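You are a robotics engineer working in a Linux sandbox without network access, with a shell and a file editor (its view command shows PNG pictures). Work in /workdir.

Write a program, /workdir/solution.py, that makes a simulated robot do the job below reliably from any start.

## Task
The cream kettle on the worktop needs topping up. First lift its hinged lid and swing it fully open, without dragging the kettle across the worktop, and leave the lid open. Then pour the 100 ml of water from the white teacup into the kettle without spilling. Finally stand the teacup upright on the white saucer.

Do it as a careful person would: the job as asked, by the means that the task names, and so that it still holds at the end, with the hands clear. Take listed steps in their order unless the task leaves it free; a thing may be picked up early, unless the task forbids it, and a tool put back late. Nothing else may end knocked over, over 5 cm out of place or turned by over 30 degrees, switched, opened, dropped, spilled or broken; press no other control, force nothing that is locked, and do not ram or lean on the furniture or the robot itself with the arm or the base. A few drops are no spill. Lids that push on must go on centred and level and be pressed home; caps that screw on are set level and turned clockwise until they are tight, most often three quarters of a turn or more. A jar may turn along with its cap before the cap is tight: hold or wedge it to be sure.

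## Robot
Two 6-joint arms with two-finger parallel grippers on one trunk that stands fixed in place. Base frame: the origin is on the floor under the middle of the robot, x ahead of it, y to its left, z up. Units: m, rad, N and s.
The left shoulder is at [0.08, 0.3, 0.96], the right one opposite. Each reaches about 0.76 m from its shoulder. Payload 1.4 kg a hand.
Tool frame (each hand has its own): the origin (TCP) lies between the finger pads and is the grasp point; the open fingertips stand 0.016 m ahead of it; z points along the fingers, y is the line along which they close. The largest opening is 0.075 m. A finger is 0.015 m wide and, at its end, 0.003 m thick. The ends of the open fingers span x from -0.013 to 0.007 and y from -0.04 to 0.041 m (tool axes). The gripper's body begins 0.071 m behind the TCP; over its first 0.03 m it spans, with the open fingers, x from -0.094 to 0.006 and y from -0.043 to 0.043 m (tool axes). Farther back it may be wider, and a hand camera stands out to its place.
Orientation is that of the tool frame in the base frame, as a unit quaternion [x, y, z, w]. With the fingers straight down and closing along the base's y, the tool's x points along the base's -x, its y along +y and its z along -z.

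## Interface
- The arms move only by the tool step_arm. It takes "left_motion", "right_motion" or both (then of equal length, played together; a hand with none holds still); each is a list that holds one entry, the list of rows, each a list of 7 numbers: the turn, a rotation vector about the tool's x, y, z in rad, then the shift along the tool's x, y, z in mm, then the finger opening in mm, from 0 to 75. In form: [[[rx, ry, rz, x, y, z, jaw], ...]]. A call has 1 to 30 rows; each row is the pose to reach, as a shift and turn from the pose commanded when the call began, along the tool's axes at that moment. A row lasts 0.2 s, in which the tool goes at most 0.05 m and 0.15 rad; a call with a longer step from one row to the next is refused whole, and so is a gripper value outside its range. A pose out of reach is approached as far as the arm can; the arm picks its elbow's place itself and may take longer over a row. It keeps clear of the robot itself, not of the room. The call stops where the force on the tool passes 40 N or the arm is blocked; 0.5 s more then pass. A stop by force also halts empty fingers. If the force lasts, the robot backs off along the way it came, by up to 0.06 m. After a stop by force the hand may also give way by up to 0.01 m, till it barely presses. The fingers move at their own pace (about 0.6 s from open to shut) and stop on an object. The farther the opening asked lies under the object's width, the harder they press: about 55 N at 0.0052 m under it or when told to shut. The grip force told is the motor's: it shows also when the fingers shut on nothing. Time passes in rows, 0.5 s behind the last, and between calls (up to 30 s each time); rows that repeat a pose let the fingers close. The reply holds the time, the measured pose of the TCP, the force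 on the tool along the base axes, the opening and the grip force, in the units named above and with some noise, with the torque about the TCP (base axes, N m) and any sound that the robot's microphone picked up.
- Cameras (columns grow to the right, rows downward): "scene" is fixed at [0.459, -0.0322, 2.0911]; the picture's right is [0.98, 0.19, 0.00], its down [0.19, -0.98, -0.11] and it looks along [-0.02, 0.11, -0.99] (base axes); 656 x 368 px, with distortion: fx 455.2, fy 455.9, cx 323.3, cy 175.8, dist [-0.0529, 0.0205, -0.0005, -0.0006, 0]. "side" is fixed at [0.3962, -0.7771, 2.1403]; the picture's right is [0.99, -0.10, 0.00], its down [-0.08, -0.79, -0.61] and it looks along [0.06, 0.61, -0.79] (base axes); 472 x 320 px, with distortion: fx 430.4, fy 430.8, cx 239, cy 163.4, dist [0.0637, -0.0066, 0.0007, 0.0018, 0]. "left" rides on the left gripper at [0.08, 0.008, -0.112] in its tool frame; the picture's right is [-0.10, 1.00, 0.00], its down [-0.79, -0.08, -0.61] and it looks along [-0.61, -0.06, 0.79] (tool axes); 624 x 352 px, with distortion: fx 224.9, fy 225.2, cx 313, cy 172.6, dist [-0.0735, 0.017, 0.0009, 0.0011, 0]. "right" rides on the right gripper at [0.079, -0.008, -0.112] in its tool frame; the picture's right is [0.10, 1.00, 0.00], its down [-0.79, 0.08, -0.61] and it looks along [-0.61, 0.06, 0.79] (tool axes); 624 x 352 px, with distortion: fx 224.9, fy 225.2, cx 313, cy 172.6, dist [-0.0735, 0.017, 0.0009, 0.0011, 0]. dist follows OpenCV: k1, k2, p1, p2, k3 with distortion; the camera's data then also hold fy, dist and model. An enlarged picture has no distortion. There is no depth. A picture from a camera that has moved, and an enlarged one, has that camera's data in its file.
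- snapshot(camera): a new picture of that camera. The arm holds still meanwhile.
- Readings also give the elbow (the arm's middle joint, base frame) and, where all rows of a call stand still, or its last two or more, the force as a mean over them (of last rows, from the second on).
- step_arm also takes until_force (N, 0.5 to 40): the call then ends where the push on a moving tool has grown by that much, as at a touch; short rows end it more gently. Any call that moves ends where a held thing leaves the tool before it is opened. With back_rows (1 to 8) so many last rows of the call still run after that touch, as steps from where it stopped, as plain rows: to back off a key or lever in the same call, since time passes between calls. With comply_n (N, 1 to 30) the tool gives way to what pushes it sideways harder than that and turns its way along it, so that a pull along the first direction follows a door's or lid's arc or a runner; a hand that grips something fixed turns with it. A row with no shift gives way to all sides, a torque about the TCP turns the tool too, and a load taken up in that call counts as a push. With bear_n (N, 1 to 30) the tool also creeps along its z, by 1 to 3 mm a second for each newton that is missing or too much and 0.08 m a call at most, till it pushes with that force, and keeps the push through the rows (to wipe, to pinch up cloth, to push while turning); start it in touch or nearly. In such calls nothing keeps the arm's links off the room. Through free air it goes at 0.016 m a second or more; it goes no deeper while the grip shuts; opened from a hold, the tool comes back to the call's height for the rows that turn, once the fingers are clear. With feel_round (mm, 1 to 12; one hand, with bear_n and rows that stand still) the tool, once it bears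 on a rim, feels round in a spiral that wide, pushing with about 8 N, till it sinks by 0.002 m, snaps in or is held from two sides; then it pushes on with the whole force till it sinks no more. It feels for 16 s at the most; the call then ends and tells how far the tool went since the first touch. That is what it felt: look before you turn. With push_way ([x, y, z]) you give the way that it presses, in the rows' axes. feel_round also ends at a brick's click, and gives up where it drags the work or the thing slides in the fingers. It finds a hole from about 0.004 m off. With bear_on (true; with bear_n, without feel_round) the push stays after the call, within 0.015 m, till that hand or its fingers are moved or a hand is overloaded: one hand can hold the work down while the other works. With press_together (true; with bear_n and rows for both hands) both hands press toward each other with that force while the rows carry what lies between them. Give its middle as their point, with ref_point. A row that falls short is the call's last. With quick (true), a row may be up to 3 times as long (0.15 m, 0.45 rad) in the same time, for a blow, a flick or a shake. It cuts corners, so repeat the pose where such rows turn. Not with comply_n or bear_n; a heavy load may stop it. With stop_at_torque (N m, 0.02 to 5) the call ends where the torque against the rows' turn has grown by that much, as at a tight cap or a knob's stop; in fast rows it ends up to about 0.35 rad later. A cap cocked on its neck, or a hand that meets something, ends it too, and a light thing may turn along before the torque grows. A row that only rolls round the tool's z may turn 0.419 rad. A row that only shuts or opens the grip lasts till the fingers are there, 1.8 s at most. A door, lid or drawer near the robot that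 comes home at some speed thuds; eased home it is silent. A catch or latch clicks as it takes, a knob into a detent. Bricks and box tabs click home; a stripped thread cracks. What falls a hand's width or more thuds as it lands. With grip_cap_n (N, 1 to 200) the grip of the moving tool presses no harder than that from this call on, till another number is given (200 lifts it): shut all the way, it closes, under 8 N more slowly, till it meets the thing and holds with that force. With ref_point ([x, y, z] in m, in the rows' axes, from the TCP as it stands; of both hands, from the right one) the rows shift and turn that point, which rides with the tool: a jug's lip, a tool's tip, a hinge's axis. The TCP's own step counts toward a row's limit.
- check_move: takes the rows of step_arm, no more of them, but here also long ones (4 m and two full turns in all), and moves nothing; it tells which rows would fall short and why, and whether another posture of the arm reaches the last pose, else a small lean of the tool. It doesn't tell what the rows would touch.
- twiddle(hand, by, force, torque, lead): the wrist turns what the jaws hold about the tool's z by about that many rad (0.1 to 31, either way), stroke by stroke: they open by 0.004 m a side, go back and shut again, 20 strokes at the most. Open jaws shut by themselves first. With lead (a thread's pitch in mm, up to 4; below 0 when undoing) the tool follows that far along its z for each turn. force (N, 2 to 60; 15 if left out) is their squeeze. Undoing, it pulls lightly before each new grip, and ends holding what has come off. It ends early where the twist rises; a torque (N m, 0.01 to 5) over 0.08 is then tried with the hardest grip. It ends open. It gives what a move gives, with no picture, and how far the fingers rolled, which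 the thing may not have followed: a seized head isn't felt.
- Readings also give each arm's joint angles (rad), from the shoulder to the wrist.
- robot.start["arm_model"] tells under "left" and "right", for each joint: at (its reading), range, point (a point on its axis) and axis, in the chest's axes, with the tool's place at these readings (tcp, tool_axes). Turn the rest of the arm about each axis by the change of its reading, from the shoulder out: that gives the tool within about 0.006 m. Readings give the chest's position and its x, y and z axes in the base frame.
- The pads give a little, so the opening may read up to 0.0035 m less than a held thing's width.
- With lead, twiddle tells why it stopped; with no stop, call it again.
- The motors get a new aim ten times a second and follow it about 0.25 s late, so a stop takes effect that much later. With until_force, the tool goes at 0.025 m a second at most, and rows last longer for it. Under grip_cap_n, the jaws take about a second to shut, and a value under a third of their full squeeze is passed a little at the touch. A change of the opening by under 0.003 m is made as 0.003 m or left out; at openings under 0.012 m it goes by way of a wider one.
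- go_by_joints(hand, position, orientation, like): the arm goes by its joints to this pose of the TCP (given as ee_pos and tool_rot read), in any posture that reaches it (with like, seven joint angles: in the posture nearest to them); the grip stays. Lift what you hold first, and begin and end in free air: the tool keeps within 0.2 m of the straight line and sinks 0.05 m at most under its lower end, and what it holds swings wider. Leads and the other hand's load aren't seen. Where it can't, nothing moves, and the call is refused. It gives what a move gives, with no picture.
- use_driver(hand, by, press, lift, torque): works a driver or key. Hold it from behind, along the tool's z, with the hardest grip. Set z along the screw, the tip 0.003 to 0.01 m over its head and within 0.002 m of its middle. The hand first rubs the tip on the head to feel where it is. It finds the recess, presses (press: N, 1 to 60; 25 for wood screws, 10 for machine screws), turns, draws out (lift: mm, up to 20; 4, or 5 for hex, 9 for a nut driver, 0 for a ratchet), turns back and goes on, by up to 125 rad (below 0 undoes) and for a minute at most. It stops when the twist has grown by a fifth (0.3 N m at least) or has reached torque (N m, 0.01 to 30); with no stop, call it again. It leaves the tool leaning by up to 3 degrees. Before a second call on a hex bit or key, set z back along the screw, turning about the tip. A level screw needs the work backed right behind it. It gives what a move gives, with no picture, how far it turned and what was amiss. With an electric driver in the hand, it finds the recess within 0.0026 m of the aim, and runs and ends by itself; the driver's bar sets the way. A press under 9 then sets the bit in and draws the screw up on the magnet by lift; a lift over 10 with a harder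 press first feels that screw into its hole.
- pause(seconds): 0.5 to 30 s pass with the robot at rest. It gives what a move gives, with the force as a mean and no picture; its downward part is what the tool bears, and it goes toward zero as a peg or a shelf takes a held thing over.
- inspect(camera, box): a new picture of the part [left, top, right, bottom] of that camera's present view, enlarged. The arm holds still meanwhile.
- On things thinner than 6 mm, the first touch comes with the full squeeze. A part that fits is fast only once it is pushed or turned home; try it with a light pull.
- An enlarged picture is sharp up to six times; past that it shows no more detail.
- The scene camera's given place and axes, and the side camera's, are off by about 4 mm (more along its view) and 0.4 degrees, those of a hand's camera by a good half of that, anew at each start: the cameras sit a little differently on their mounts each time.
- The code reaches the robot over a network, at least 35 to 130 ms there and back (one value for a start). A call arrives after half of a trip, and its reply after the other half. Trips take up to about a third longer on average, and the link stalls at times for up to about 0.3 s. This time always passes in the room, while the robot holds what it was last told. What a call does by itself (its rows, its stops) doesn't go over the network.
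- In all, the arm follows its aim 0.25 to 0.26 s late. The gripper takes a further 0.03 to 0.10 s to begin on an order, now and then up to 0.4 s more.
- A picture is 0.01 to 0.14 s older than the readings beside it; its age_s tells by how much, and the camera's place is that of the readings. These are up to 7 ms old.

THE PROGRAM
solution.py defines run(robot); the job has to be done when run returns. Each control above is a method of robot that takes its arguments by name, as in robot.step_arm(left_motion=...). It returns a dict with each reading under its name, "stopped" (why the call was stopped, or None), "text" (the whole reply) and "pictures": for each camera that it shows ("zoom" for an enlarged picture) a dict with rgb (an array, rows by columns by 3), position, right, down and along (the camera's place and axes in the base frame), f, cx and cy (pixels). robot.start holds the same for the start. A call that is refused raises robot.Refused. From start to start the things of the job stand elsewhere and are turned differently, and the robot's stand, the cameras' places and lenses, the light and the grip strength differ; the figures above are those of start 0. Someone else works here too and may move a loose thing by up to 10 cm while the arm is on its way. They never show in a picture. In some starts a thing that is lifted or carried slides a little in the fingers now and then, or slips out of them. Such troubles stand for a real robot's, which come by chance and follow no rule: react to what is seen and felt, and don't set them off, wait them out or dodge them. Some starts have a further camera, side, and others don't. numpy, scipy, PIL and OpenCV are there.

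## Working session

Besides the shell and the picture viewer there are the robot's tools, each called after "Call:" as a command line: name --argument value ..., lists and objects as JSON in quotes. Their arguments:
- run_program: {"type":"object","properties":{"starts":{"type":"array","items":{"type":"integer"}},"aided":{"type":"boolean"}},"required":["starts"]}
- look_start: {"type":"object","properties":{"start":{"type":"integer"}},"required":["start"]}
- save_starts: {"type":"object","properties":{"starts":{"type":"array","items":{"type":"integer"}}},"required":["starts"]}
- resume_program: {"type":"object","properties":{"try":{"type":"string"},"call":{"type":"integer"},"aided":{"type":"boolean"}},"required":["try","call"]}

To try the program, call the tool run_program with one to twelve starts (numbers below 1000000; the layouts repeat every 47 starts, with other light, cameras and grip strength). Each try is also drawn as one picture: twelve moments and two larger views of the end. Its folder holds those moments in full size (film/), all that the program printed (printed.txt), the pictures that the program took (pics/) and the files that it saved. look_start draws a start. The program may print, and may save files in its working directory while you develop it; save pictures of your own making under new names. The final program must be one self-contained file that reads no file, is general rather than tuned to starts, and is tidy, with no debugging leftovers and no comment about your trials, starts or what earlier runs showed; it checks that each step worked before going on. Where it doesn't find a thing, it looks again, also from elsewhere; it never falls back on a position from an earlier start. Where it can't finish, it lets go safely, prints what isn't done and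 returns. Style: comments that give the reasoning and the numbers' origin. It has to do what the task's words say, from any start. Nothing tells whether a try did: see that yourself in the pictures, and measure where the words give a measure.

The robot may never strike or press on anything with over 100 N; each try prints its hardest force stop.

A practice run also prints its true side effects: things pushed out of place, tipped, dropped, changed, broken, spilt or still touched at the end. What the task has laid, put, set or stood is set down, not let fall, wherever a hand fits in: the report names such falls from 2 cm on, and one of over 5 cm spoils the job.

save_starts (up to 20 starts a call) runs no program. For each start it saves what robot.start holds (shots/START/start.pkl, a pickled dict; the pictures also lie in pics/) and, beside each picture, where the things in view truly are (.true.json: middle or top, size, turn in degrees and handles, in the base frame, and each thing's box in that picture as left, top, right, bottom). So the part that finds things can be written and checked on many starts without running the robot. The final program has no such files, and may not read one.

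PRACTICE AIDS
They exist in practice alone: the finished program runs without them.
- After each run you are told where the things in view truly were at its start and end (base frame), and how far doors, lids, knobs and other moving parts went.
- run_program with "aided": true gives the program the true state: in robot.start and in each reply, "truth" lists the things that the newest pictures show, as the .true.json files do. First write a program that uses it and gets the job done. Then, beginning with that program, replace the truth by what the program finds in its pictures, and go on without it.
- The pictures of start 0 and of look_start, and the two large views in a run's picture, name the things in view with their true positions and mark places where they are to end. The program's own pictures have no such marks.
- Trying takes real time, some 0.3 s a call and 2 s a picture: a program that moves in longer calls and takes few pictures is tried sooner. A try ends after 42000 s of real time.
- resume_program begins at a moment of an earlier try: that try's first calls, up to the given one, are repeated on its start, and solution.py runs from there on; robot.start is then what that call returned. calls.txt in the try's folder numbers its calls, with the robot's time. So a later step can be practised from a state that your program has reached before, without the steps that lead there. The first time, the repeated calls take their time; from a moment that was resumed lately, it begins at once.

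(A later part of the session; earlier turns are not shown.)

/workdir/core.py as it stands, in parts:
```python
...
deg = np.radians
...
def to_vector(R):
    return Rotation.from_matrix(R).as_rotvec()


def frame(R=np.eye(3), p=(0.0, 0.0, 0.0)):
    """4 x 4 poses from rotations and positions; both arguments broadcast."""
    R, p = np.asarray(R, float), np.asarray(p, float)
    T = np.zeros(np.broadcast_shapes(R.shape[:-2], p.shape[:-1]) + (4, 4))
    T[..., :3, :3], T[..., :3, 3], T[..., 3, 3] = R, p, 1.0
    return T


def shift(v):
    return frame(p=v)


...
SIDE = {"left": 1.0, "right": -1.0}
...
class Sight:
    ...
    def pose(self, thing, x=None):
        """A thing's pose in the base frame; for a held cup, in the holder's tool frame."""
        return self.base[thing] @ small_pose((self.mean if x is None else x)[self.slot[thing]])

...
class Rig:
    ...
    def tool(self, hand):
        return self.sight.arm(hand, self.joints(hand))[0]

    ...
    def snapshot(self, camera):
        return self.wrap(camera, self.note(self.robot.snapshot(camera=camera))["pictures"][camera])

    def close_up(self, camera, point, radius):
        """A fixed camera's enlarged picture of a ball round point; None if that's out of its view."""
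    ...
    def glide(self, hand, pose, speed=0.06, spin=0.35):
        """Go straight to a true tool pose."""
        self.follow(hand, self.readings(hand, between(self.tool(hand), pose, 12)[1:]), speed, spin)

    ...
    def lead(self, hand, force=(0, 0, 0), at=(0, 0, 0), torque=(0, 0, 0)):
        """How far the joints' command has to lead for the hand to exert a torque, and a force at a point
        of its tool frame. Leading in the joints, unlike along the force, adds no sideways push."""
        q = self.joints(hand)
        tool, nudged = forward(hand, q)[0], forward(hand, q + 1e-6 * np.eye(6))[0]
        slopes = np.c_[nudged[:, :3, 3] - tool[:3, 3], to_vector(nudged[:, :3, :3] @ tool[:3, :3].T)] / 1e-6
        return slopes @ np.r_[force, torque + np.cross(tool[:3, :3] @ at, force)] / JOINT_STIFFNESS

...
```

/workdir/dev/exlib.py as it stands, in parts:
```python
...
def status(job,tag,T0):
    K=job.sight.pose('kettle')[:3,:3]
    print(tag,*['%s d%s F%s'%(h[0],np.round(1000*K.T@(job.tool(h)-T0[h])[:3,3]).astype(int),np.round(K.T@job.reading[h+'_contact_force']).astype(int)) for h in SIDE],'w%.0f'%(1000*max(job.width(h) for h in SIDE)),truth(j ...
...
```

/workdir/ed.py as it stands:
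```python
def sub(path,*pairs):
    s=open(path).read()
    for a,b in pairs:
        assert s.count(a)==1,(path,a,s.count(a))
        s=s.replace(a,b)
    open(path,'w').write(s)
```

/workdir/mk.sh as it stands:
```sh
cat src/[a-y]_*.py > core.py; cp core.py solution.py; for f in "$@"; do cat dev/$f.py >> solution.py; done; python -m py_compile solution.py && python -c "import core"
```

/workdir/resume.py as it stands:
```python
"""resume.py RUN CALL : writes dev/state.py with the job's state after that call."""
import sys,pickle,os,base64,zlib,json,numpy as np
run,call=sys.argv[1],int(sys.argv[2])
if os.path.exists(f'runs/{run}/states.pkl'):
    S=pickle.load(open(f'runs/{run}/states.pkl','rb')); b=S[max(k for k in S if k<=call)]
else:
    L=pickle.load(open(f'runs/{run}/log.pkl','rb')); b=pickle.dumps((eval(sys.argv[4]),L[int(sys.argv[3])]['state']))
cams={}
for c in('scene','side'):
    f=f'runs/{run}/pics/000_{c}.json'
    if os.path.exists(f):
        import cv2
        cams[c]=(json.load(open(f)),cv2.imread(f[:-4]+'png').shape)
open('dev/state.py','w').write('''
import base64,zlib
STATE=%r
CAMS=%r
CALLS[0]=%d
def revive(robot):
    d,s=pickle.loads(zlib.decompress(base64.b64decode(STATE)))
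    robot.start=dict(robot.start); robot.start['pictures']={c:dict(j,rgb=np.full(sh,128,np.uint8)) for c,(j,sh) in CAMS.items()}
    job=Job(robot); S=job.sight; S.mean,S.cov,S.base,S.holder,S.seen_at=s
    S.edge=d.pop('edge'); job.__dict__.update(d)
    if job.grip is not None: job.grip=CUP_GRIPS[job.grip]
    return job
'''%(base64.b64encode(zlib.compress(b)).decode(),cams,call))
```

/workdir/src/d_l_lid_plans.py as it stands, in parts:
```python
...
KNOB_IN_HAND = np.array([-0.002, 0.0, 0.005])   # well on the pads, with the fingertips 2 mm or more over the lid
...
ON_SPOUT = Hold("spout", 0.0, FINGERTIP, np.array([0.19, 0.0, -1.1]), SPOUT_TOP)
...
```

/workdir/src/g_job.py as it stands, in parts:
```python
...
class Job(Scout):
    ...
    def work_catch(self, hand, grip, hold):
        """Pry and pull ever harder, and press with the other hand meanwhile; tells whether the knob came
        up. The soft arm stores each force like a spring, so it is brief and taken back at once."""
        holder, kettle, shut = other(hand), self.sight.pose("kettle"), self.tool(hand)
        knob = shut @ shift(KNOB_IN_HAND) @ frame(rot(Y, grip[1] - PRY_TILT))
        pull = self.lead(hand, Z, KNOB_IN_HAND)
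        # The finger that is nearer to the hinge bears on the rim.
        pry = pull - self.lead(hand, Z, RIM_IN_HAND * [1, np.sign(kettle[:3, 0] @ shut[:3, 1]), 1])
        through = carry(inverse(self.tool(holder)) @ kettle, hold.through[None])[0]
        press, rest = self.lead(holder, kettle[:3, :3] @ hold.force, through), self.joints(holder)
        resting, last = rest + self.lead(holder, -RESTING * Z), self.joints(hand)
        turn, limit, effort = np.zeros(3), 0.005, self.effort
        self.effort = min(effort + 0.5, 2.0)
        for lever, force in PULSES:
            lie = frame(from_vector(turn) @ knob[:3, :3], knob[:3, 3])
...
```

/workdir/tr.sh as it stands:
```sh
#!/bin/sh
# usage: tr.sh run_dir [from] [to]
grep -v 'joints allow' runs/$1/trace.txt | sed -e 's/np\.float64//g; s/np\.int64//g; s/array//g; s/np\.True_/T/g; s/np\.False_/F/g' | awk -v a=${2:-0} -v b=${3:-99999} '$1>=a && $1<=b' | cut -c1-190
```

```bash
cd /workdir; for n in 21 17 40 37 28 8; do echo "== $n"; ./tr.sh 060_start$n | awk '/work_catch/{f=1} /clear_hands/{f=0} f' | grep knob | sed -e 's/TRUE//' | awk '{$1="";print}' | cut -c1-120; done
```

```text
== 21
 knob w22 a0.5 [-12 1 219] [-67 22 199] roll 0 lid 0.1 piv [0.711, 0.142, 1.109] tilt 0 yaw 114.0
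 knob w22 a0.3 [-12 1 219] [-67 23 200] roll 0 lid 0.1 piv [0.711, 0.142, 1.109] tilt 0 yaw 114.0
 knob w22 a0.1 [-14 2 219] [-66 22 199] roll -0 lid 0.1 piv [0.71, 0.142, 1.109] tilt 0 yaw 114.0
 knob w22 a3.2 [-13 2 223] [-66 23 200] roll -2 lid 3.5 piv [0.711, 0.142, 1.109] tilt 0 yaw 113.0
== 17
 knob w23 a1.5 [-12 4 220] [-75 8 201] roll -1 lid 0.0 piv [0.651, 0.066, 1.109] tilt 0 yaw 45.0
 knob w23 a1.6 [-11 4 220] [-75 7 202] roll -1 lid 0.0 piv [0.651, 0.066, 1.109] tilt 0 yaw 45.0
 knob w23 a1.2 [-11 4 219] [-75 7 201] roll -1 lid 0.0 piv [0.651, 0.066, 1.109] tilt 0 yaw 45.0
 knob w23 a1.5 [-11 4 220] [-75 7 201] roll -1 lid 0.0 piv [0.651, 0.066, 1.109] tilt 0 yaw 45.0
 knob w23 a2.4 [-11 4 221] [-75 6 202] roll -2 lid 0.0 piv [0.651, 0.066, 1.109] tilt 0 yaw 45.0
 knob w23 a2.4 [-11 4 221] [-75 7 201] roll -4 lid -0.0 piv [0.651, 0.066, 1.109] tilt 0 yaw 45.0
 knob w22 a2.8 [-10 4 221] [-74 8 202] roll -7 lid -0.0 piv [0.651, 0.067, 1.109] tilt 0 yaw 45.0
 knob w22 a3.4 [-10 4 222] [-74 8 201] roll -8 lid 0.0 piv [0.651, 0.067, 1.109] tilt 0 yaw 45.0
 knob w22 a5.4 [ -9 4 224] [-74 7 201] roll -9 lid 2.8 piv [0.651, 0.068, 1.109] tilt 0 yaw 46.0
 knob w22 a6.3 [ -9 4 225] [-74 6 201] roll -10 lid 3.6 piv [0.65, 0.068, 1.109] tilt 0 yaw 46.0
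 knob w23 a8.9 [ -7 5 228] [-73 8 202] roll -10 lid 5.4 piv [0.65, 0.069, 1.109] tilt 0 yaw 47.0
== 40
 knob w23 a2.2 [-11 -3 221] [ 97 4 173] roll 1 lid 0.1 piv [0.649, 0.001, 1.109] tilt 0 yaw -165.0
 knob w23 a1.7 [-12 -2 220] [ 96 5 173] roll 1 lid 0.1 piv [0.649, 0.001, 1.109] tilt 0 yaw -165.0
 knob w23 a1.7 [-11 -2 220] [ 97 4 173] roll 1 lid 0.1 piv [0.648, 0.001, 1.109] tilt 0 yaw -165.0
 knob w23 a5.5 [-11 -3 226] [ 96 6 173] roll 3 lid 4.4 piv [0.649, 0.001, 1.109] tilt 0 yaw -165.0
== 37
 knob w22 a6.5 [-10 2 227] [ 88 1 176] roll -5 lid 7.4 piv [0.639, -0.103, 1.109] tilt 0 yaw -170.0
== 28
 knob w23 a2.6 [-12 -2 221] [-75 3 201] roll 1 lid -0.0 piv [0.651, -0.012, 1.109] tilt 0 yaw -3.0
 knob w23 a2.3 [-12 -2 221] [-75 3 201] roll 1 lid 0.0 piv [0.651, -0.013, 1.109] tilt 0 yaw -3.0
 knob w23 a2.7 [-12 -2 221] [-74 4 200] roll 1 lid -0.0 piv [0.651, -0.013, 1.109] tilt 0 yaw -3.0
 knob w23 a2.3 [-12 -2 220] [-75 3 201] roll 1 lid 0.0 piv [0.651, -0.013, 1.109] tilt 0 yaw -3.0
 knob w23 a2.4 [-12 -2 221] [-75 3 202] roll 1 lid -0.0 piv [0.651, -0.013, 1.109] tilt 0 yaw -3.0
 knob w23 a2.8 [-13 -2 221] [-74 4 201] roll 3 lid -0.0 piv [0.651, -0.013, 1.109] tilt 0 yaw -3.0
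 knob w23 a3.3 [-12 -3 222] [-74 4 201] roll 4 lid -0.0 piv [0.651, -0.013, 1.109] tilt 0 yaw -3.0
 knob w23 a3.6 [-12 -3 222] [-75 3 201] roll 5 lid -0.0 piv [0.651, -0.014, 1.109] tilt 0 yaw -3.0
 knob w23 a3.3 [-12 -3 222] [-75 3 201] roll 7 lid -0.0 piv [0.651, -0.014, 1.109] tilt 0 yaw -3.0
 knob w23 a3.8 [-11 -4 222] [-74 4 201] roll 8 lid -0.0 piv [0.651, -0.015, 1.109] tilt 0 yaw -3.0
 knob w23 a3.6 [-12 -4 222] [-74 3 201] roll 8 lid -0.0 piv [0.651, -0.015, 1.109] tilt 0 yaw -4.0
 knob w22 a1.3 [-13 -5 219] [-76 11 200] roll 1 lid -0.0 piv [0.653, -0.013, 1.109] tilt 0 yaw -3.0
 knob w22 a1.4 [-14 -5 220] [-76 10 200] roll 1 lid 0.0 piv [0.653, -0.013, 1.109] tilt 0 yaw -3.0
 knob w22 a1.9 [-14 -5 220] [-75 12 200] roll 0 lid 0.0 piv [0.653, -0.013, 1.109] tilt 0 yaw -3.0
 knob w22 a0.9 [-14 -5 219] [-76 10 200] roll 1 lid 0.0 piv [0.653, -0.013, 1.109] tilt 0 yaw -3.0
 knob w22 a1.6 [-14 -5 220] [-76 10 200] roll 1 lid 0.0 piv [0.653, -0.013, 1.109] tilt 0 yaw -3.0
 knob w22 a0.9 [-13 -5 219] [-75 11 201] roll 1 lid 0.0 piv [0.653, -0.013, 1.109] tilt 0 yaw -3.0
 knob w22 a3.9 [-13 -5 223] [-74 12 200] roll 3 lid 2.3 piv [0.653, -0.015, 1.109] tilt 0 yaw -4.0
== 8
 knob w23 a2.7 [-10 -4 221] [-77 -9 203] roll 2 lid 0.0 piv [0.658, -0.164, 1.109] tilt 0 yaw -76.0
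 knob w23 a2.0 [-10 -4 220] [-76 -9 204] roll 2 lid 0.0 piv [0.658, -0.163, 1.109] tilt 0 yaw -76.0
 knob w23 a2.5 [-10 -5 220] [-77 -9 203] roll 2 lid 0.0 piv [0.658, -0.164, 1.109] tilt 0 yaw -76.0
 knob w23 a2.9 [-11 -5 221] [-78 -10 204] roll 3 lid -0.0 piv [0.658, -0.163, 1.109] tilt 0 yaw -75.0
 knob w22 a2.7 [-10 -5 221] [-79 -10 204] roll 5 lid 0.0 piv [0.659, -0.162, 1.109] tilt 0 yaw -75.0
 knob w22 a5.0 [-10 -4 224] [-78 -11 205] roll 6 lid 2.7 piv [0.659, -0.162, 1.109] tilt 0 yaw -75.0
 knob w23 a7.5 [ -9 -4 227] [-78 -10 203] roll 7 lid 4.5 piv [0.66, -0.162, 1.109] tilt 0 yaw -74.0
```

```bash
cd /workdir && ./tr.sh 060_start40 | awk '/ unlatch/{f=1} /work_catch/{f=0} f' | cut -c1-150 | head -60
```

```text
 28   unlatch
 28    plan ('left', ([128.,  93.,   0.]), 'handle', ([-0.966,  0.   , -0.259]))
 28    hold_kettle right
 28     reach right kettle
 31      fit 18 right kettle 0.89/603 lid 0.91/180 z0.8 LID 0.7/-0.0 [0.649, 0.003, 1.109] CUP err [-2.  4. -0.] tilt 0/0
 33      fit 19 right kettle 0.88/538 lid 1.00/144 z0.9 LID 0.5/-0.0 [0.649, 0.003, 1.109] CUP err [-2.  4. -0.] tilt 0/0
 35      fit 20 right kettle 0.89/576 lid 0.82/112 z1.1 LID 0.5/-0.0 [0.649, 0.003, 1.109] CUP err [-2.  4. -0.] tilt 0/0
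 39      fit 21 right kettle 0.90/568 lid 0.86/56 z1.0 LID 0.6/-0.0 [0.649, 0.003, 1.109] CUP err [-2.  4. -0.] tilt 0/0
 41      fit 22 right kettle 0.85/572 lid 0.80/40 z0.6 LID 0.6/-0.0 [0.649, 0.003, 1.109] CUP err [-2.  4. -0.] tilt 0/0
 46      RAISED Setback("the right hand didn't get to the kettle")
 46     RAISED Setback("the right hand didn't get to the kettle")
 46    RAISED Setback("the right hand didn't get to the kettle")
 46   RAISED Setback("the right hand didn't get to the kettle")
 46  clear_hands
 48  open_lid
 48   find kettle
 49    fit 23 scene kettle 0.81/980 lid 0.87/339 z1.1 LID 0.6/-0.0 [0.649, 0.003, 1.109]
 49    fit 23 scene kettle 0.79/984 lid 0.86/343 z1.1 LID 0.6/-0.0 [0.649, 0.003, 1.109]
 50    fit 24 side kettle 0.83/1207 lid 0.87/237 z1.6 LID -0.0/-0.0 [0.649, 0.003, 1.109]
 50    fit 24 side kettle 0.82/1207 lid 0.87/237 z1.6 LID -0.0/-0.0 [0.649, 0.003, 1.109]
 50    = [0.706 0.023 0.91 ] -165
 52   shows_lid_open
 52    fit 25 scene kettle 0.80/994 lid 0.89/342 z0.6 LID 0.9/-0.0 [0.649, 0.003, 1.109]
 52    fit 26 side kettle 0.86/1222 lid 0.88/236 z1.5 LID -0.6/-0.0 [0.649, 0.003, 1.109]
 52    fit 25 scene kettle 0.60/777 lid 0.04/184 z0.4 LID 82.0/-0.0 [0.649, 0.003, 1.109]
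 52    fit 26 side kettle 0.77/1108 lid 0.00/129 z0.5 LID 82.0/-0.0 [0.649, 0.003, 1.109]
 52    = False
 52   unlatch
 52    plan ('left', ([128.,  93.,   0.]), 'handle', ([-0.966,  0.   , -0.259]))
 52    hold_kettle right
 52     reach right kettle
 54      fit 27 right kettle 0.87/594 lid 0.86/172 z0.8 LID 0.4/-0.0 [0.649, 0.003, 1.109] CUP err [-2.  4. -0.] tilt 0/0
 56      fit 28 right kettle 0.89/313 lid 0.92/301 z1.2 LID 0.9/-0.0 [0.649, 0.003, 1.109] CUP err [-2.  4. -0.] tilt 0/0
 58      fit 29 right kettle 0.91/596 lid 0.90/120 z0.7 LID 0.9/-0.0 [0.649, 0.003, 1.109] CUP err [-2.  4. -0.] tilt 0/0
 61      fit 30 right kettle 0.92/580 lid 0.95/76 z2.0 LID 0.9/-0.0 [0.649, 0.003, 1.109] CUP err [-2.  4. -0.] tilt 0/0
 63      fit 31 right kettle 0.82/572 lid 0.78/36 z0.5 LID 1.0/-0.0 [0.649, 0.003, 1.109] CUP err [-2.  4. -0.] tilt 0/0
 68      = [ 0.   1.1 -4. ]
 70     lean right [-0. -0. -4.] [ 0.4 -1.2 -2.6]
 70     = (([0.096, 0.001, 0.176]), 0.0237)
 70    reach left kettle
 73     fit 32 left kettle 0.86/408 lid 0.82/209 z1.4 LID 0.7/-0.0 [0.649, 0.003, 1.109] CUP err [-2.  4. -0.] tilt 0/0
 75     fit 33 left kettle 0.79/524 lid 0.85/226 z1.6 LID 0.6/-0.0 [0.649, 0.003, 1.109] CUP err [-2.  4. -0.] tilt 0/0
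 77     fit 34 left kettle 0.66/488 lid 0.93/184 z1.1 LID 0.7/-0.0 [0.649, 0.003, 1.109] CUP err [-2.  4. -0.] tilt 0/0
 80     fit 35 left kettle 0.67/431 lid 0.89/143 z0.4 LID 0.6/-0.0 [0.649, 0.003, 1.109] CUP err [-2.  4. -0.] tilt 0/0
 83     fit 36 left kettle 0.83/328 lid 0.78/118 z0.5 LID 0.6/-0.0 [0.649, 0.003, 1.109] CUP err [-2.  4. -0.] tilt 0/0
 87     = [ 0.   0.7 -0.2]
 89    knob w23 a0.4 [-12  -4 219] [ 97   4 174] roll 1 TRUE lid -0.0 piv [0.649, 0.003, 1.109] tilt 0 yaw -165.0
```

```bash
cd /workdir && ls runs/060_start40; sed -n 40,48p runs/060_start40/calls.txt | cut -c1-250; ./tr.sh 060_start28 | grep -n "plan (" ; for n in 21 17 40 37 28 8; do ./tr.sh 060_start$n | grep -A1 -E '^ *[0-9]+ +(reach)' >/dev/null; ./tr.sh 060_start$n | grep -E '= \[ *-?[0-9.]+ +-?[0-9.]+ +-?[0-9.]+ *\]$' | awk '{$1="";printf "%s", $0}'; echo; done
```

```text
calls.txt
film
film.png
log.pkl
pics
printed.txt
solution.py
states.pkl
trace.txt
40 68.9 s step_arm
41 69.0 s snapshot
42 71.1 s step_arm
43 72.5 s step_arm
44 74.0 s step_arm
45 75.4 s step_arm
46 76.8 s step_arm
47 79.0 s step_arm
48 84.2 s step_arm
35: 28    plan ('right', ([90., 87.,  0.]), 'spout', ([ 0.984, -0.13 , -0.122]))
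84: 94    plan ('right', ([83., 87.,  0.]), 'spout', ([ 0.86 , -0.496, -0.122]))
119:152   plan ('right', ([ 7.501, 87.006,  0.6  ]), '30', [(([-1.178,  1.606,  1.396,  0.08 ,  0.025]), (1.4311699866353502))])
 = [ 0.1 -0.3 -0.4] = [-0.3 -1.1 -0.6] = [-0.7 0.1 -0.1] = [-0.7 0.2 0.3] = [-0.2 -0.3 1.2]
 = [ 0.1 -0.7 1.2] = [-0.4 1.2 0. ] = [-0.3 -0.5 -0.4] = [ 0.4 -0.5 -1.3] = [-0.3 -0.7 -0.2]
 = [ 0. 1.1 -4. ] = [ 0. 0.7 -0.2] = [-0.3 0.7 0.1] = [-0.1 -0.7 0.8] = [ 0.3 0.3 -0.8]
 = [0.3 0.7 1.1] = [-1.5 -0.6 -5.2] = [-0. -1.3 0.5] = [-0.5 0.1 0. ] = [-0.4 0.5 -0.6] = [-0. -1.5 -0.2]
 = [-1.2 -0.4 0.6] = [0.1 0.7 0.1] = [ 0. 0.4 -1.1] = [-0.7 -0.6 0.5] = [0.7 0.4 2.3] = [ 0.6 -0.3 0.4] = [-0.7 -0.1 -0.3] = [-0.6 1.1 0.7]
 = [0.9 0.3 3.2] = [-1.2 0.3 -0.8] = [-0.1 -0.4 1.4] = [ 0.3 -0. 0.8] = [-0.1 0.4 -0.5]
```

```bash
cd /workdir && ./tr.sh 060_start28 | grep -E 'work_catch' && C=$(./tr.sh 060_start28 | grep -E 'work_catch' | head -1 | awk '{print $1}') && python resume.py 060_start28 $C && cat > dev/ex.py <<'EOF'

def experiment(robot):
    job=revive(robot); JOB[0]=job
    hand,holder='right','left'; grip=np.array([deg(90),deg(87),0]); hold=ON_SPOUT
    shut=job.tool(hand); T0={h:job.tool(h) for h in SIDE}
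    play=job.play
    def p(keys):
        play(keys)
        v=np.degrees(to_vector(shut[:3,:3].T@job.tool(hand)[:3,:3]))
        import inspect as I; L=I.stack()[1].frame.f_locals
        print('Q%.0f F%.1f H%.1f'%(L['lever'],L['force'],np.linalg.norm(L['down']-L['rest'])/np.linalg.norm(L['press'])),'pitch %.1f roll %.1f Tq %s'%(v[1],v[2],np.round(shut[:3,:3].T@job.reading[hand+'_ft_torque'],2)),end=' '); status(job,'',T0)
        if L['force']==5: job.close_up('scene',job.sight.pose('kettle')[:3,3]+0.2*Z,0.09); job.snapshot('left'); job.snapshot('right')
    job.play=p
    job.work_catch(hand,grip,hold)
EOF
sh mk.sh trace spy state exlib ex; echo $C
```

```text
 60    work_catch right
128    work_catch right
60
```

Call:
resume_program --try "060_start28" --call 60 --aided true

```text
start 28: the program crashed; ended at 95 s after 0 calls; force stops 0; side effects: kettle lid is still touched; kettle is still touched; picture: runs/061_start28/film.png
truly, at the start (base frame, m): kettle lid middle [0.589, -0.014, 1.109], turned to -0.0 degrees (shut 0.0, open 82.0); teacup middle [0.431, 0.178, 0.941], turned 38.0 degrees; kettle middle [0.617, -0.016, 1.008], turned -3.0 degrees; saucer middle [0.474, -0.337, 0.92], turned 146.0 degrees; dishwasher power button middle [0.4, 0.22, 0.771], slid to -0.0 (shut 0.0, open 0.002); dishwasher program dial middle [0.391, 0.16, 0.777], turned to 0.0 degrees (shut 0.0, open 240.0); dishwasher start button middle [0.4, -0.12, 0.771], slid to -0.0 (shut 0.0, open 0.002); top right waiters' station drawer middle [0.626, -0.422, 0.788], slid to 0.0 (shut 0.0, open 0.475); kettle switch middle [0.637, -0.113, 0.932], turned to -0.0 degrees (shut 0.0, open 14.0); second right waiters' station drawer middle [0.626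, -0.422, 0.642], slid to 0.0 (shut 0.0, open 0.475); kettle base middle [0.728, -0.335, 0.921], turned -90.0 degrees
truly, at the end (base frame, m): kettle lid middle [0.59, -0.014, 1.109], turned to 0.0 degrees (shut 0.0, open 82.0); teacup middle [0.431, 0.178, 0.941], turned 38.0 degrees; kettle middle [0.617, -0.016, 1.008], turned -3.0 degrees; saucer middle [0.474, -0.337, 0.92], turned 146.0 degrees; kettle switch middle [0.637, -0.113, 0.932], turned to 0.0 degrees (shut 0.0, open 14.0); dishwasher start button middle [0.4, -0.12, 0.771], slid to -0.0 (shut 0.0, open 0.002); lid middle [0.898, 0.2, 1.12], turned -90.0 degrees; dishwasher program dial middle [0.391, 0.16, 0.777], turned to 0.0 degrees (shut 0.0, open 240.0); ramekin middle [0.908, 0.05, 0.933], turned 180.0 degrees; dishwasher tablet middle [0.908, 0.064, 0.925], turned 180.0 degrees; water bottle middle [0.898, 0.2, 1.016], turned -90.0 degrees; kettle base middle [0.728, -0.335, 0.921], turned -90.0 degrees; dishwasher power button middle [0.4, 0.22, 0.771], slid to -0.0 (shut 0.0, open 0.002)
truly, parts that move: kettle lid turns from 0 (shut) to 82 (open) degrees: -0 at the start, -0 to -0 on the way, 0 at the end; dishwasher power button slides from 0 (shut) to 2 (open) mm: -0 at the start, -0 to -0 on the way, -0 at the end; dishwasher program dial turns from 0 (shut) to 240 (open) degrees: 0 at the start, 0 to 0 on the way, 0 at the end; dishwasher start button slides from 0 (shut) to 2 (open) mm: -0 at the start, -0 to -0 on the way, -0 at the end; top right waiters' station drawer slides from 0 (shut) to 475 (open) mm: 0 at the start, 0 to 0 on the way, 0 at the end; kettle switch turns from 0 (shut) to 14 (open) degrees: -0 at the start, -0 to -0 on the way, 0 at the end; second right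 waiters' station drawer slides from 0 (shut) to 475 (open) mm: 0 at the start, 0 to 0 on the way, 0 at the end; coffee machine pod lever turns from 0 (shut) to 95 (open) degrees: -0 at the start, -0 to -0 on the way, -0 at the end
Traceback (most recent call last):
  File "solution.py", line 2155, in run
    try: (experiment if 'experiment' in globals() else _run)(Counting(robot))
         ~~~~~~~~~~~~~~~~~~~~~~~~~~~~~~~~~~~~~~~~~~~~~~~~~~~^^^^^^^^^^^^^^^^^
  File "solution.py", line 2222, in experiment
    job.work_catch(hand,grip,hold)
    ~~~~~~~~~~~~~~^^^^^^^^^^^^^^^^
  File "solution.py", line 2113, in g
    r=f(self,*a,**k)
  File "solution.py", line 1765, in work_catch
    self.play({hand: [last, taut] + 4 * [hard] + [taut, taut], holder: [resting] + 6 * [down] + [resting]})
    ~~~~~~~~~^^^^^^^^^^^^^^^^^^^^^^^^^^^^^^^^^^^^^^^^^^^^^^^^^^^^^^^^^^^^^^^^^^^^^^^^^^^^^^^^^^^^^^^^^^^^^^
  File "solution.py", line 2216, in p
    play(keys)
    ~~~~^^^^^^
  File "solution.py", line 1411, in play
    self.send({hand: (forward(hand, timed(q, clock, times))[0], poses[hand][0]) for hand, q in keys.items()})
    ~~~~~~~~~^^^^^^^^^^^^^^^^^^^^^^^^^^^^^^^^^^^^^^^^^^^^^^^^^^^^^^^^^^^^^^^^^^^^^^^^^^^^^^^^^^^^^^^^^^^^^^^^
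  File "solution.py", line 1384, in send
    stopped = self.note(self.robot.step_arm(**options))["stopped"]
                        ~~~~~~~~~~~~~~~~~~~^^^^^^^^^^^
  File "solution.py", line 2084, in f
    keep_state(); out=getattr(s.r,n)(**k); CALLS[0]+=1; s.last=out
    ~~~~~~~~~~^^
  File "solution.py", line 2075, in keep_state
    b=pickle.dumps((d,(S.mean,S.cov,S.base,S.holder,S.seen_at)))
AttributeError: Can't get local object 'experiment.<locals>.p'
```

```bash
cd /workdir && sed -i 's/    job.play=p/    Job.play=lambda s,k:p(k)/' dev/ex.py && sh mk.sh trace spy state exlib ex
```

```text
(no output)
```

Call:
resume_program --try "060_start28" --call 60 --aided true

```text
start 28: the program crashed; ended at 97 s after 1 calls; force stops 0; side effects: kettle lid is still touched; kettle is still touched; picture: runs/062_start28/film.png
truly, at the start (base frame, m): kettle lid middle [0.589, -0.014, 1.109], turned to -0.0 degrees (shut 0.0, open 82.0); teacup middle [0.431, 0.178, 0.941], turned 38.0 degrees; kettle middle [0.617, -0.016, 1.008], turned -3.0 degrees; saucer middle [0.474, -0.337, 0.92], turned 146.0 degrees; dishwasher power button middle [0.4, 0.22, 0.771], slid to -0.0 (shut 0.0, open 0.002); dishwasher program dial middle [0.391, 0.16, 0.777], turned to 0.0 degrees (shut 0.0, open 240.0); dishwasher start button middle [0.4, -0.12, 0.771], slid to -0.0 (shut 0.0, open 0.002); top right waiters' station drawer middle [0.626, -0.422, 0.788], slid to 0.0 (shut 0.0, open 0.475); kettle switch middle [0.637, -0.113, 0.932], turned to -0.0 degrees (shut 0.0, open 14.0); second right waiters' station drawer middle [0.626, -0.422, 0.642], slid to 0.0 (shut 0.0, open 0.475); kettle base middle [0.728, -0.335, 0.921], turned -90.0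 degrees
truly, at the end (base frame, m): kettle lid middle [0.593, -0.011, 1.109], turned to -0.0 degrees (shut 0.0, open 82.0); teacup middle [0.431, 0.178, 0.941], turned 38.0 degrees; kettle middle [0.621, -0.013, 1.008], turned -3.0 degrees; saucer middle [0.474, -0.337, 0.92], turned 146.0 degrees; kettle switch middle [0.64, -0.111, 0.932], turned to 0.0 degrees (shut 0.0, open 14.0); lid middle [0.898, 0.2, 1.12], turned -90.0 degrees; ramekin middle [0.908, 0.05, 0.933], turned 180.0 degrees; dishwasher tablet middle [0.908, 0.064, 0.925], turned 180.0 degrees; water bottle middle [0.898, 0.2, 1.016], turned -90.0 degrees; kettle base middle [0.728, -0.335, 0.921], turned -90.0 degrees
truly, parts that move: kettle lid turns from 0 (shut) to 82 (open) degrees: -0 at the start, -0 to -0 on the way, -0 at the end; dishwasher power button slides from 0 (shut) to 2 (open) mm: -0 at the start, -0 to -0 on the way, -0 at the end; dishwasher program dial turns from 0 (shut) to 240 (open) degrees: 0 at the start, 0 to 0 on the way, 0 at the end; dishwasher start button slides from 0 (shut) to 2 (open) mm: -0 at the start, -0 to -0 on the way, -0 at the end; top right waiters' station drawer slides from 0 (shut) to 475 (open) mm: 0 at the start, 0 to 0 on the way, 0 at the end; kettle switch turns from 0 (shut) to 14 (open) degrees: -0 at the start, -0 to -0 on the way, 0 at the end; second right waiters' station drawer slides from 0 (shut) to 475 (open) mm: 0 at the start, 0 to 0 on the way, 0 at the end
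Traceback (most recent call last):
  File "solution.py", line 2155, in run
    try: (experiment if 'experiment' in globals() else _run)(Counting(robot))
         ~~~~~~~~~~~~~~~~~~~~~~~~~~~~~~~~~~~~~~~~~~~~~~~~~~~^^^^^^^^^^^^^^^^^
  File "solution.py", line 2222, in experiment
    job.work_catch(hand,grip,hold)
    ~~~~~~~~~~~~~~^^^^^^^^^^^^^^^^
  File "solution.py", line 2113, in g
    r=f(self,*a,**k)
  File "solution.py", line 1765, in work_catch
    self.play({hand: [last, taut] + 4 * [hard] + [taut, taut], holder: [resting] + 6 * [down] + [resting]})
    ~~~~~~~~~^^^^^^^^^^^^^^^^^^^^^^^^^^^^^^^^^^^^^^^^^^^^^^^^^^^^^^^^^^^^^^^^^^^^^^^^^^^^^^^^^^^^^^^^^^^^^^
  File "solution.py", line 2221, in <lambda>
    Job.play=lambda s,k:p(k)
                        ~^^^
  File "solution.py", line 2219, in p
    print('Q%.0f F%.1f H%.1f'%(L['lever'],L['force'],np.linalg.norm(L['down']-L['rest'])/np.linalg.norm(L['press'])),'pitch %.1f roll %.1f Tq %s'%(v[1],v[2],np.round(shut[:3,:3].T@job.reading[hand+'_ft_torque'],2)),end=' '); status(job,'',T0)
                               ~^^^^^^^^^
KeyError: "local variable ''lever'' is not defined"
```

```bash
cd /workdir && sed -i 's/I.stack()\[1\]/I.stack()[2]/' dev/ex.py && cat > /tmp/e3.py <<'EOF'
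from ed import sub
sub('src/g_job.py',
('''        pull = self.lead(hand, Z, KNOB_IN_HAND)
''','''        self.glide(hand, knob @ shift(-KNOB_IN_HAND), spin=0.08)
        pull = self.lead(hand, Z, KNOB_IN_HAND)
'''))
EOF
PYTHONPATH=. python /tmp/e3.py && sh mk.sh trace spy state exlib ex
```

```text
(no output)
```

Call:
resume_program --try "060_start28" --call 60 --aided true

```text
start 28: the program ran to its end; ended at 123 s after 24 calls; force stops 0; side effects: kettle lid is still touched; kettle is still touched; picture: runs/063_start28/film.png
truly, at the start (base frame, m): kettle lid middle [0.589, -0.014, 1.109], turned to -0.0 degrees (shut 0.0, open 82.0); teacup middle [0.431, 0.178, 0.941], turned 38.0 degrees; kettle middle [0.617, -0.016, 1.008], turned -3.0 degrees; saucer middle [0.474, -0.337, 0.92], turned 146.0 degrees; dishwasher power button middle [0.4, 0.22, 0.771], slid to -0.0 (shut 0.0, open 0.002); dishwasher program dial middle [0.391, 0.16, 0.777], turned to 0.0 degrees (shut 0.0, open 240.0); dishwasher start button middle [0.4, -0.12, 0.771], slid to -0.0 (shut 0.0, open 0.002); top right waiters' station drawer middle [0.626, -0.422, 0.788], slid to 0.0 (shut 0.0, open 0.475); kettle switch middle [0.637, -0.113, 0.932], turned to -0.0 degrees (shut 0.0, open 14.0); second right waiters' station drawer middle [0.626, -0.422, 0.642], slid to 0.0 (shut 0.0, open 0.475); kettle base middle [0.728, -0.335, 0.921], turned -90.0 degrees
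truly, at the end (base frame, m): kettle lid middle [0.593, -0.011, 1.113], turned to 4.0 degrees (shut 0.0, open 82.0); teacup middle [0.431, 0.178, 0.941], turned 38.0 degrees; kettle middle [0.621, -0.013, 1.008], turned -2.0 degrees; saucer middle [0.474, -0.337, 0.92], turned 146.0 degrees; kettle switch middle [0.641, -0.111, 0.932], turned to 0.0 degrees (shut 0.0, open 14.0); lid middle [0.898, 0.2, 1.12], turned -90.0 degrees; ramekin middle [0.908, 0.05, 0.933], turned 180.0 degrees; dishwasher tablet middle [0.908, 0.064, 0.925], turned 180.0 degrees; water bottle middle [0.898, 0.2, 1.016], turned -90.0 degrees; kettle base middle [0.728, -0.335, 0.921], turned -90.0 degrees
truly, parts that move: kettle lid turns from 0 (shut) to 82 (open) degrees: -0 at the start, -0 to 7.1 on the way, 4 at the end; dishwasher power button slides from 0 (shut) to 2 (open) mm: -0 at the start, -0 to -0 on the way, -0 at the end; dishwasher program dial turns from 0 (shut) to 240 (open) degrees: 0 at the start, 0 to 0 on the way, 0 at the end; dishwasher start button slides from 0 (shut) to 2 (open) mm: -0 at the start, -0 to -0 on the way, -0 at the end; top right waiters' station drawer slides from 0 (shut) to 475 (open) mm: 0 at the start, 0 to 0 on the way, 0 at the end; kettle switch turns from 0 (shut) to 14 (open) degrees: -0 at the start, -0 to -0 on the way, 0 at the end; second right waiters' station drawer slides from 0 (shut) to 475 (open) mm: 0 at the start, 0 to 0 on the way, 0 at the end
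Q4 F4.5 H8.0 pitch -11.6 roll 0.1 Tq [-0.21  0.09 -0.02]  l d[0 0 0] F[-1  2  3] r d[0 0 0] F[ 4 -3  0] w23 lid 0.0 piv [0.648, -0.016, 1.109] tilt 0 yaw -3.0
Q9 F4.5 H9.0 pitch -11.9 roll 0.1 Tq [-0.14  0.11  0.11]  l d[0 0 0] F[-3  2  4] r d[0 0 0] F[ 3 -2  0] w23 lid 0.0 piv [0.649, -0.016, 1.109] tilt 0 yaw -3.0
Q14 F4.5 H11.2 pitch -12.2 roll 0.4 Tq [-0.1   0.12  0.05]  l d[0 0 1] F[-2  1  4] r d[0 0 0] F[ 2 -1  0] w23 lid 0.0 piv [0.649, -0.016, 1.109] tilt 0 yaw -3.0
Q18 F4.5 H13.5 pitch -13.1 roll 2.5 Tq [-0.03  0.05  0.38]  l d[1 1 0] F[-2  1  3] r d[2 0 3] F[ 3 -1  2] w23 lid 2.5 piv [0.65, -0.016, 1.109] tilt 0 yaw -3.0
Q22 F4.5 H15.8 pitch -14.3 roll 3.7 Tq [-0.1  -0.05  0.22]  l d[1 0 1] F[ 2 -2  7] r d[3 0 4] F[-1 -2  0] w23 lid 4.0 piv [0.65, -0.015, 1.109] tilt 0 yaw -3.0
Q27 F4.5 H18.0 pitch -15.7 roll 4.0 Tq [0.12 0.   0.18]  l d[2 2 0] F[ 0 -2  3] r d[3 0 5] F[-1 -2  0] w23 lid 4.6 piv [0.651, -0.015, 1.109] tilt 0 yaw -3.0
Q27 F7.5 H20.6 pitch -17.5 roll 4.4 Tq [0.17 0.01 0.25]  l d[2 1 1] F[-3  2  3] r d[5 0 7] F[ 0 -1  1] w23 lid 7.1 piv [0.651, -0.015, 1.109] tilt 0 yaw -3.0
Q27 F7.5 H20.6 pitch -5.8 roll 1.5 Tq [-0.21 -0.21 -0.19]  l d[2 1 1] F[-3  1  3] r d[4 1 5] F[-7 -2 -3] w23 lid 4.0 piv [0.651, -0.014, 1.109] tilt 0 yaw -2.0
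```

```bash
cd /workdir && sed -i 's/    job.work_catch(hand,grip,hold)/    job.effort=1.0; job.work_catch(hand,grip,hold)/' dev/ex.py && sh mk.sh trace spy state exlib ex
```

```text
(no output)
```

Call:
resume_program --try "060_start28" --call 60 --aided true

```text
start 28: the program ran to its end; ended at 136 s after 36 calls; force stops 0; side effects: kettle lid is still touched; kettle is still touched; picture: runs/064_start28/film.png
truly, at the start (base frame, m): kettle lid middle [0.589, -0.014, 1.109], turned to -0.0 degrees (shut 0.0, open 82.0); teacup middle [0.431, 0.178, 0.941], turned 38.0 degrees; kettle middle [0.617, -0.016, 1.008], turned -3.0 degrees; saucer middle [0.474, -0.337, 0.92], turned 146.0 degrees; dishwasher power button middle [0.4, 0.22, 0.771], slid to -0.0 (shut 0.0, open 0.002); dishwasher program dial middle [0.391, 0.16, 0.777], turned to 0.0 degrees (shut 0.0, open 240.0); dishwasher start button middle [0.4, -0.12, 0.771], slid to -0.0 (shut 0.0, open 0.002); top right waiters' station drawer middle [0.626, -0.422, 0.788], slid to 0.0 (shut 0.0, open 0.475); kettle switch middle [0.637, -0.113, 0.932], turned to -0.0 degrees (shut 0.0, open 14.0); second right waiters' station drawer middle [0.626, -0.422, 0.642], slid to 0.0 (shut 0.0, open 0.475); kettle base middle [0.728, -0.335, 0.921], turned -90.0 degrees
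truly, at the end (base frame, m): kettle lid middle [0.593, -0.011, 1.112], turned to 3.1 degrees (shut 0.0, open 82.0); teacup middle [0.431, 0.178, 0.941], turned 38.0 degrees; kettle middle [0.621, -0.013, 1.008], turned -2.0 degrees; saucer middle [0.474, -0.337, 0.92], turned 146.0 degrees; kettle switch middle [0.642, -0.11, 0.932], turned to 0.0 degrees (shut 0.0, open 14.0); lid middle [0.898, 0.2, 1.12], turned -90.0 degrees; ramekin middle [0.908, 0.05, 0.933], turned 180.0 degrees; dishwasher tablet middle [0.908, 0.064, 0.925], turned 180.0 degrees; water bottle middle [0.898, 0.2, 1.016], turned -90.0 degrees; kettle base middle [0.728, -0.335, 0.921], turned -90.0 degrees
truly, parts that move: kettle lid turns from 0 (shut) to 82 (open) degrees: -0 at the start, -0 to 6.3 on the way, 3.1 at the end; dishwasher power button slides from 0 (shut) to 2 (open) mm: -0 at the start, -0 to -0 on the way, -0 at the end; dishwasher program dial turns from 0 (shut) to 240 (open) degrees: 0 at the start, 0 to 0 on the way, 0 at the end; dishwasher start button slides from 0 (shut) to 2 (open) mm: -0 at the start, -0 to -0 on the way, -0 at the end; top right waiters' station drawer slides from 0 (shut) to 475 (open) mm: 0 at the start, 0 to 0 on the way, 0 at the end; kettle switch turns from 0 (shut) to 14 (open) degrees: -0 at the start, -0 to -0 on the way, 0 at the end; second right waiters' station drawer slides from 0 (shut) to 475 (open) mm: 0 at the start, 0 to 0 on the way, 0 at the end
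Q4 F3.0 H8.0 pitch -11.5 roll 0.1 Tq [-0.11  0.04 -0.03]  l d[0 0 0] F[-5  1  3] r d[ 0  0 -1] F[-1 -3 -1] w23 lid 0.0 piv [0.648, -0.015, 1.109] tilt 0 yaw -2.0
Q9 F3.0 H8.0 pitch -11.6 roll 0.2 Tq [-0.04  0.04  0.03]  l d[0 0 0] F[-1  0  5] r d[ 0  0 -1] F[-2 -3 -1] w23 lid 0.0 piv [0.649, -0.015, 1.109] tilt 0 yaw -2.0
Q14 F3.0 H9.7 pitch -11.8 roll 0.2 Tq [-0.06  0.04  0.04]  l d[0 0 0] F[-3  2  4] r d[ 0  0 -1] F[-1 -3 -1] w23 lid 0.0 piv [0.649, -0.015, 1.109] tilt 0 yaw -2.0
Q18 F3.0 H12.0 pitch -12.2 roll 1.3 Tq [-0.06  0.12  0.19]  l d[0 0 1] F[-3  2  3] r d[0 0 0] F[ 2 -2  0] w23 lid 0.0 piv [0.649, -0.015, 1.109] tilt 0 yaw -2.0
Q22 F3.0 H14.2 pitch -12.6 roll 3.8 Tq [-0.04 -0.02  0.23]  l d[1 1 1] F[-4  2  3] r d[0 0 0] F[-4 -4 -2] w23 lid -0.0 piv [0.649, -0.015, 1.109] tilt 0 yaw -2.0
Q27 F3.0 H16.5 pitch -13.3 roll 7.6 Tq [0.   0.06 0.49]  l d[1 0 1] F[-2  1  3] r d[1 0 0] F[ 0 -2  0] w23 lid -0.0 piv [0.65, -0.015, 1.109] tilt 0 yaw -2.0
Q27 F5.0 H18.5 pitch -14.2 roll 11.3 Tq [-0.06  0.05  0.56]  l d[ 1 -1  1] F[-2  3  3] r d[2 0 1] F[ 1 -1  0] w22 lid -0.0 piv [0.65, -0.015, 1.109] tilt 0 yaw -2.0
Q27 F7.0 H20.5 pitch -15.1 roll 10.3 Tq [0.01 0.52 0.46]  l d[2 1 1] F[ 0 -2  4] r d[2 0 1] F[4 0 2] w22 lid -0.0 piv [0.65, -0.014, 1.109] tilt 0 yaw -2.0
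Q27 F9.0 H20.6 pitch -16.6 roll 9.2 Tq [0.05 0.1  0.41]  l d[ 1 -1  0] F[-2  2  2] r d[3 0 5] F[ 1 -2  0] w23 lid 2.2 piv [0.651, -0.015, 1.109] tilt 0 yaw -2.0
Q27 F11.0 H20.6 pitch -18.8 roll 6.7 Tq [0.03 0.02 0.19]  l d[ 1 -1  0] F[-3  3  2] r d[ 4 -1 10] F[4 0 1] w23 lid 6.3 piv [0.651, -0.015, 1.109] tilt 0 yaw -2.0
Q27 F11.0 H20.6 pitch -7.0 roll 4.1 Tq [ 0.15 -0.16 -0.12]  l d[2 0 0] F[0 1 3] r d[4 2 7] F[-2 -2 -1] w23 lid 3.1 piv [0.651, -0.014, 1.109] tilt 0 yaw -2.0
```

```bash
cd /workdir && ls runs/064_start28/pics | grep png | tr '\n' ' '; python - <<'EOF'
import cv2,glob,numpy as np
f=sorted(glob.glob('/workdir/runs/064_start28/pics/*.png'))
z=[x for x in f if 'zoom' in x][-1]; l=[x for x in f if 'left' in x][-1]; r=[x for x in f if 'right' in x][-1]
ims=[cv2.imread(x) for x in (z,l,r)]
ims[1]=ims[1][60:300,160:480]; ims[2]=ims[2][100:340,150:470]
ims=[cv2.resize(i,None,fx=480/i.shape[0],fy=480/i.shape[0],interpolation=cv2.INTER_CUBIC) for i in ims]
cv2.imwrite('/tmp/m.png',np.hstack(ims))
EOF
```

```text
077_scene.png 081_scene.png 082_scene.png 084_scene.png 085_scene.png 087_scene.png 088_scene.png 090_scene.png 091_scene.png 093_scene.png 094_scene.png 096_scene.png 097_scene.png 099_scene.png 100_zoom.png 101_left.png 102_right.png 103_scene.png 105_scene.png 106_scene.png 108_scene.png 109_scene.png 111_scene.png 112_scene.png 114_scene.png 
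```

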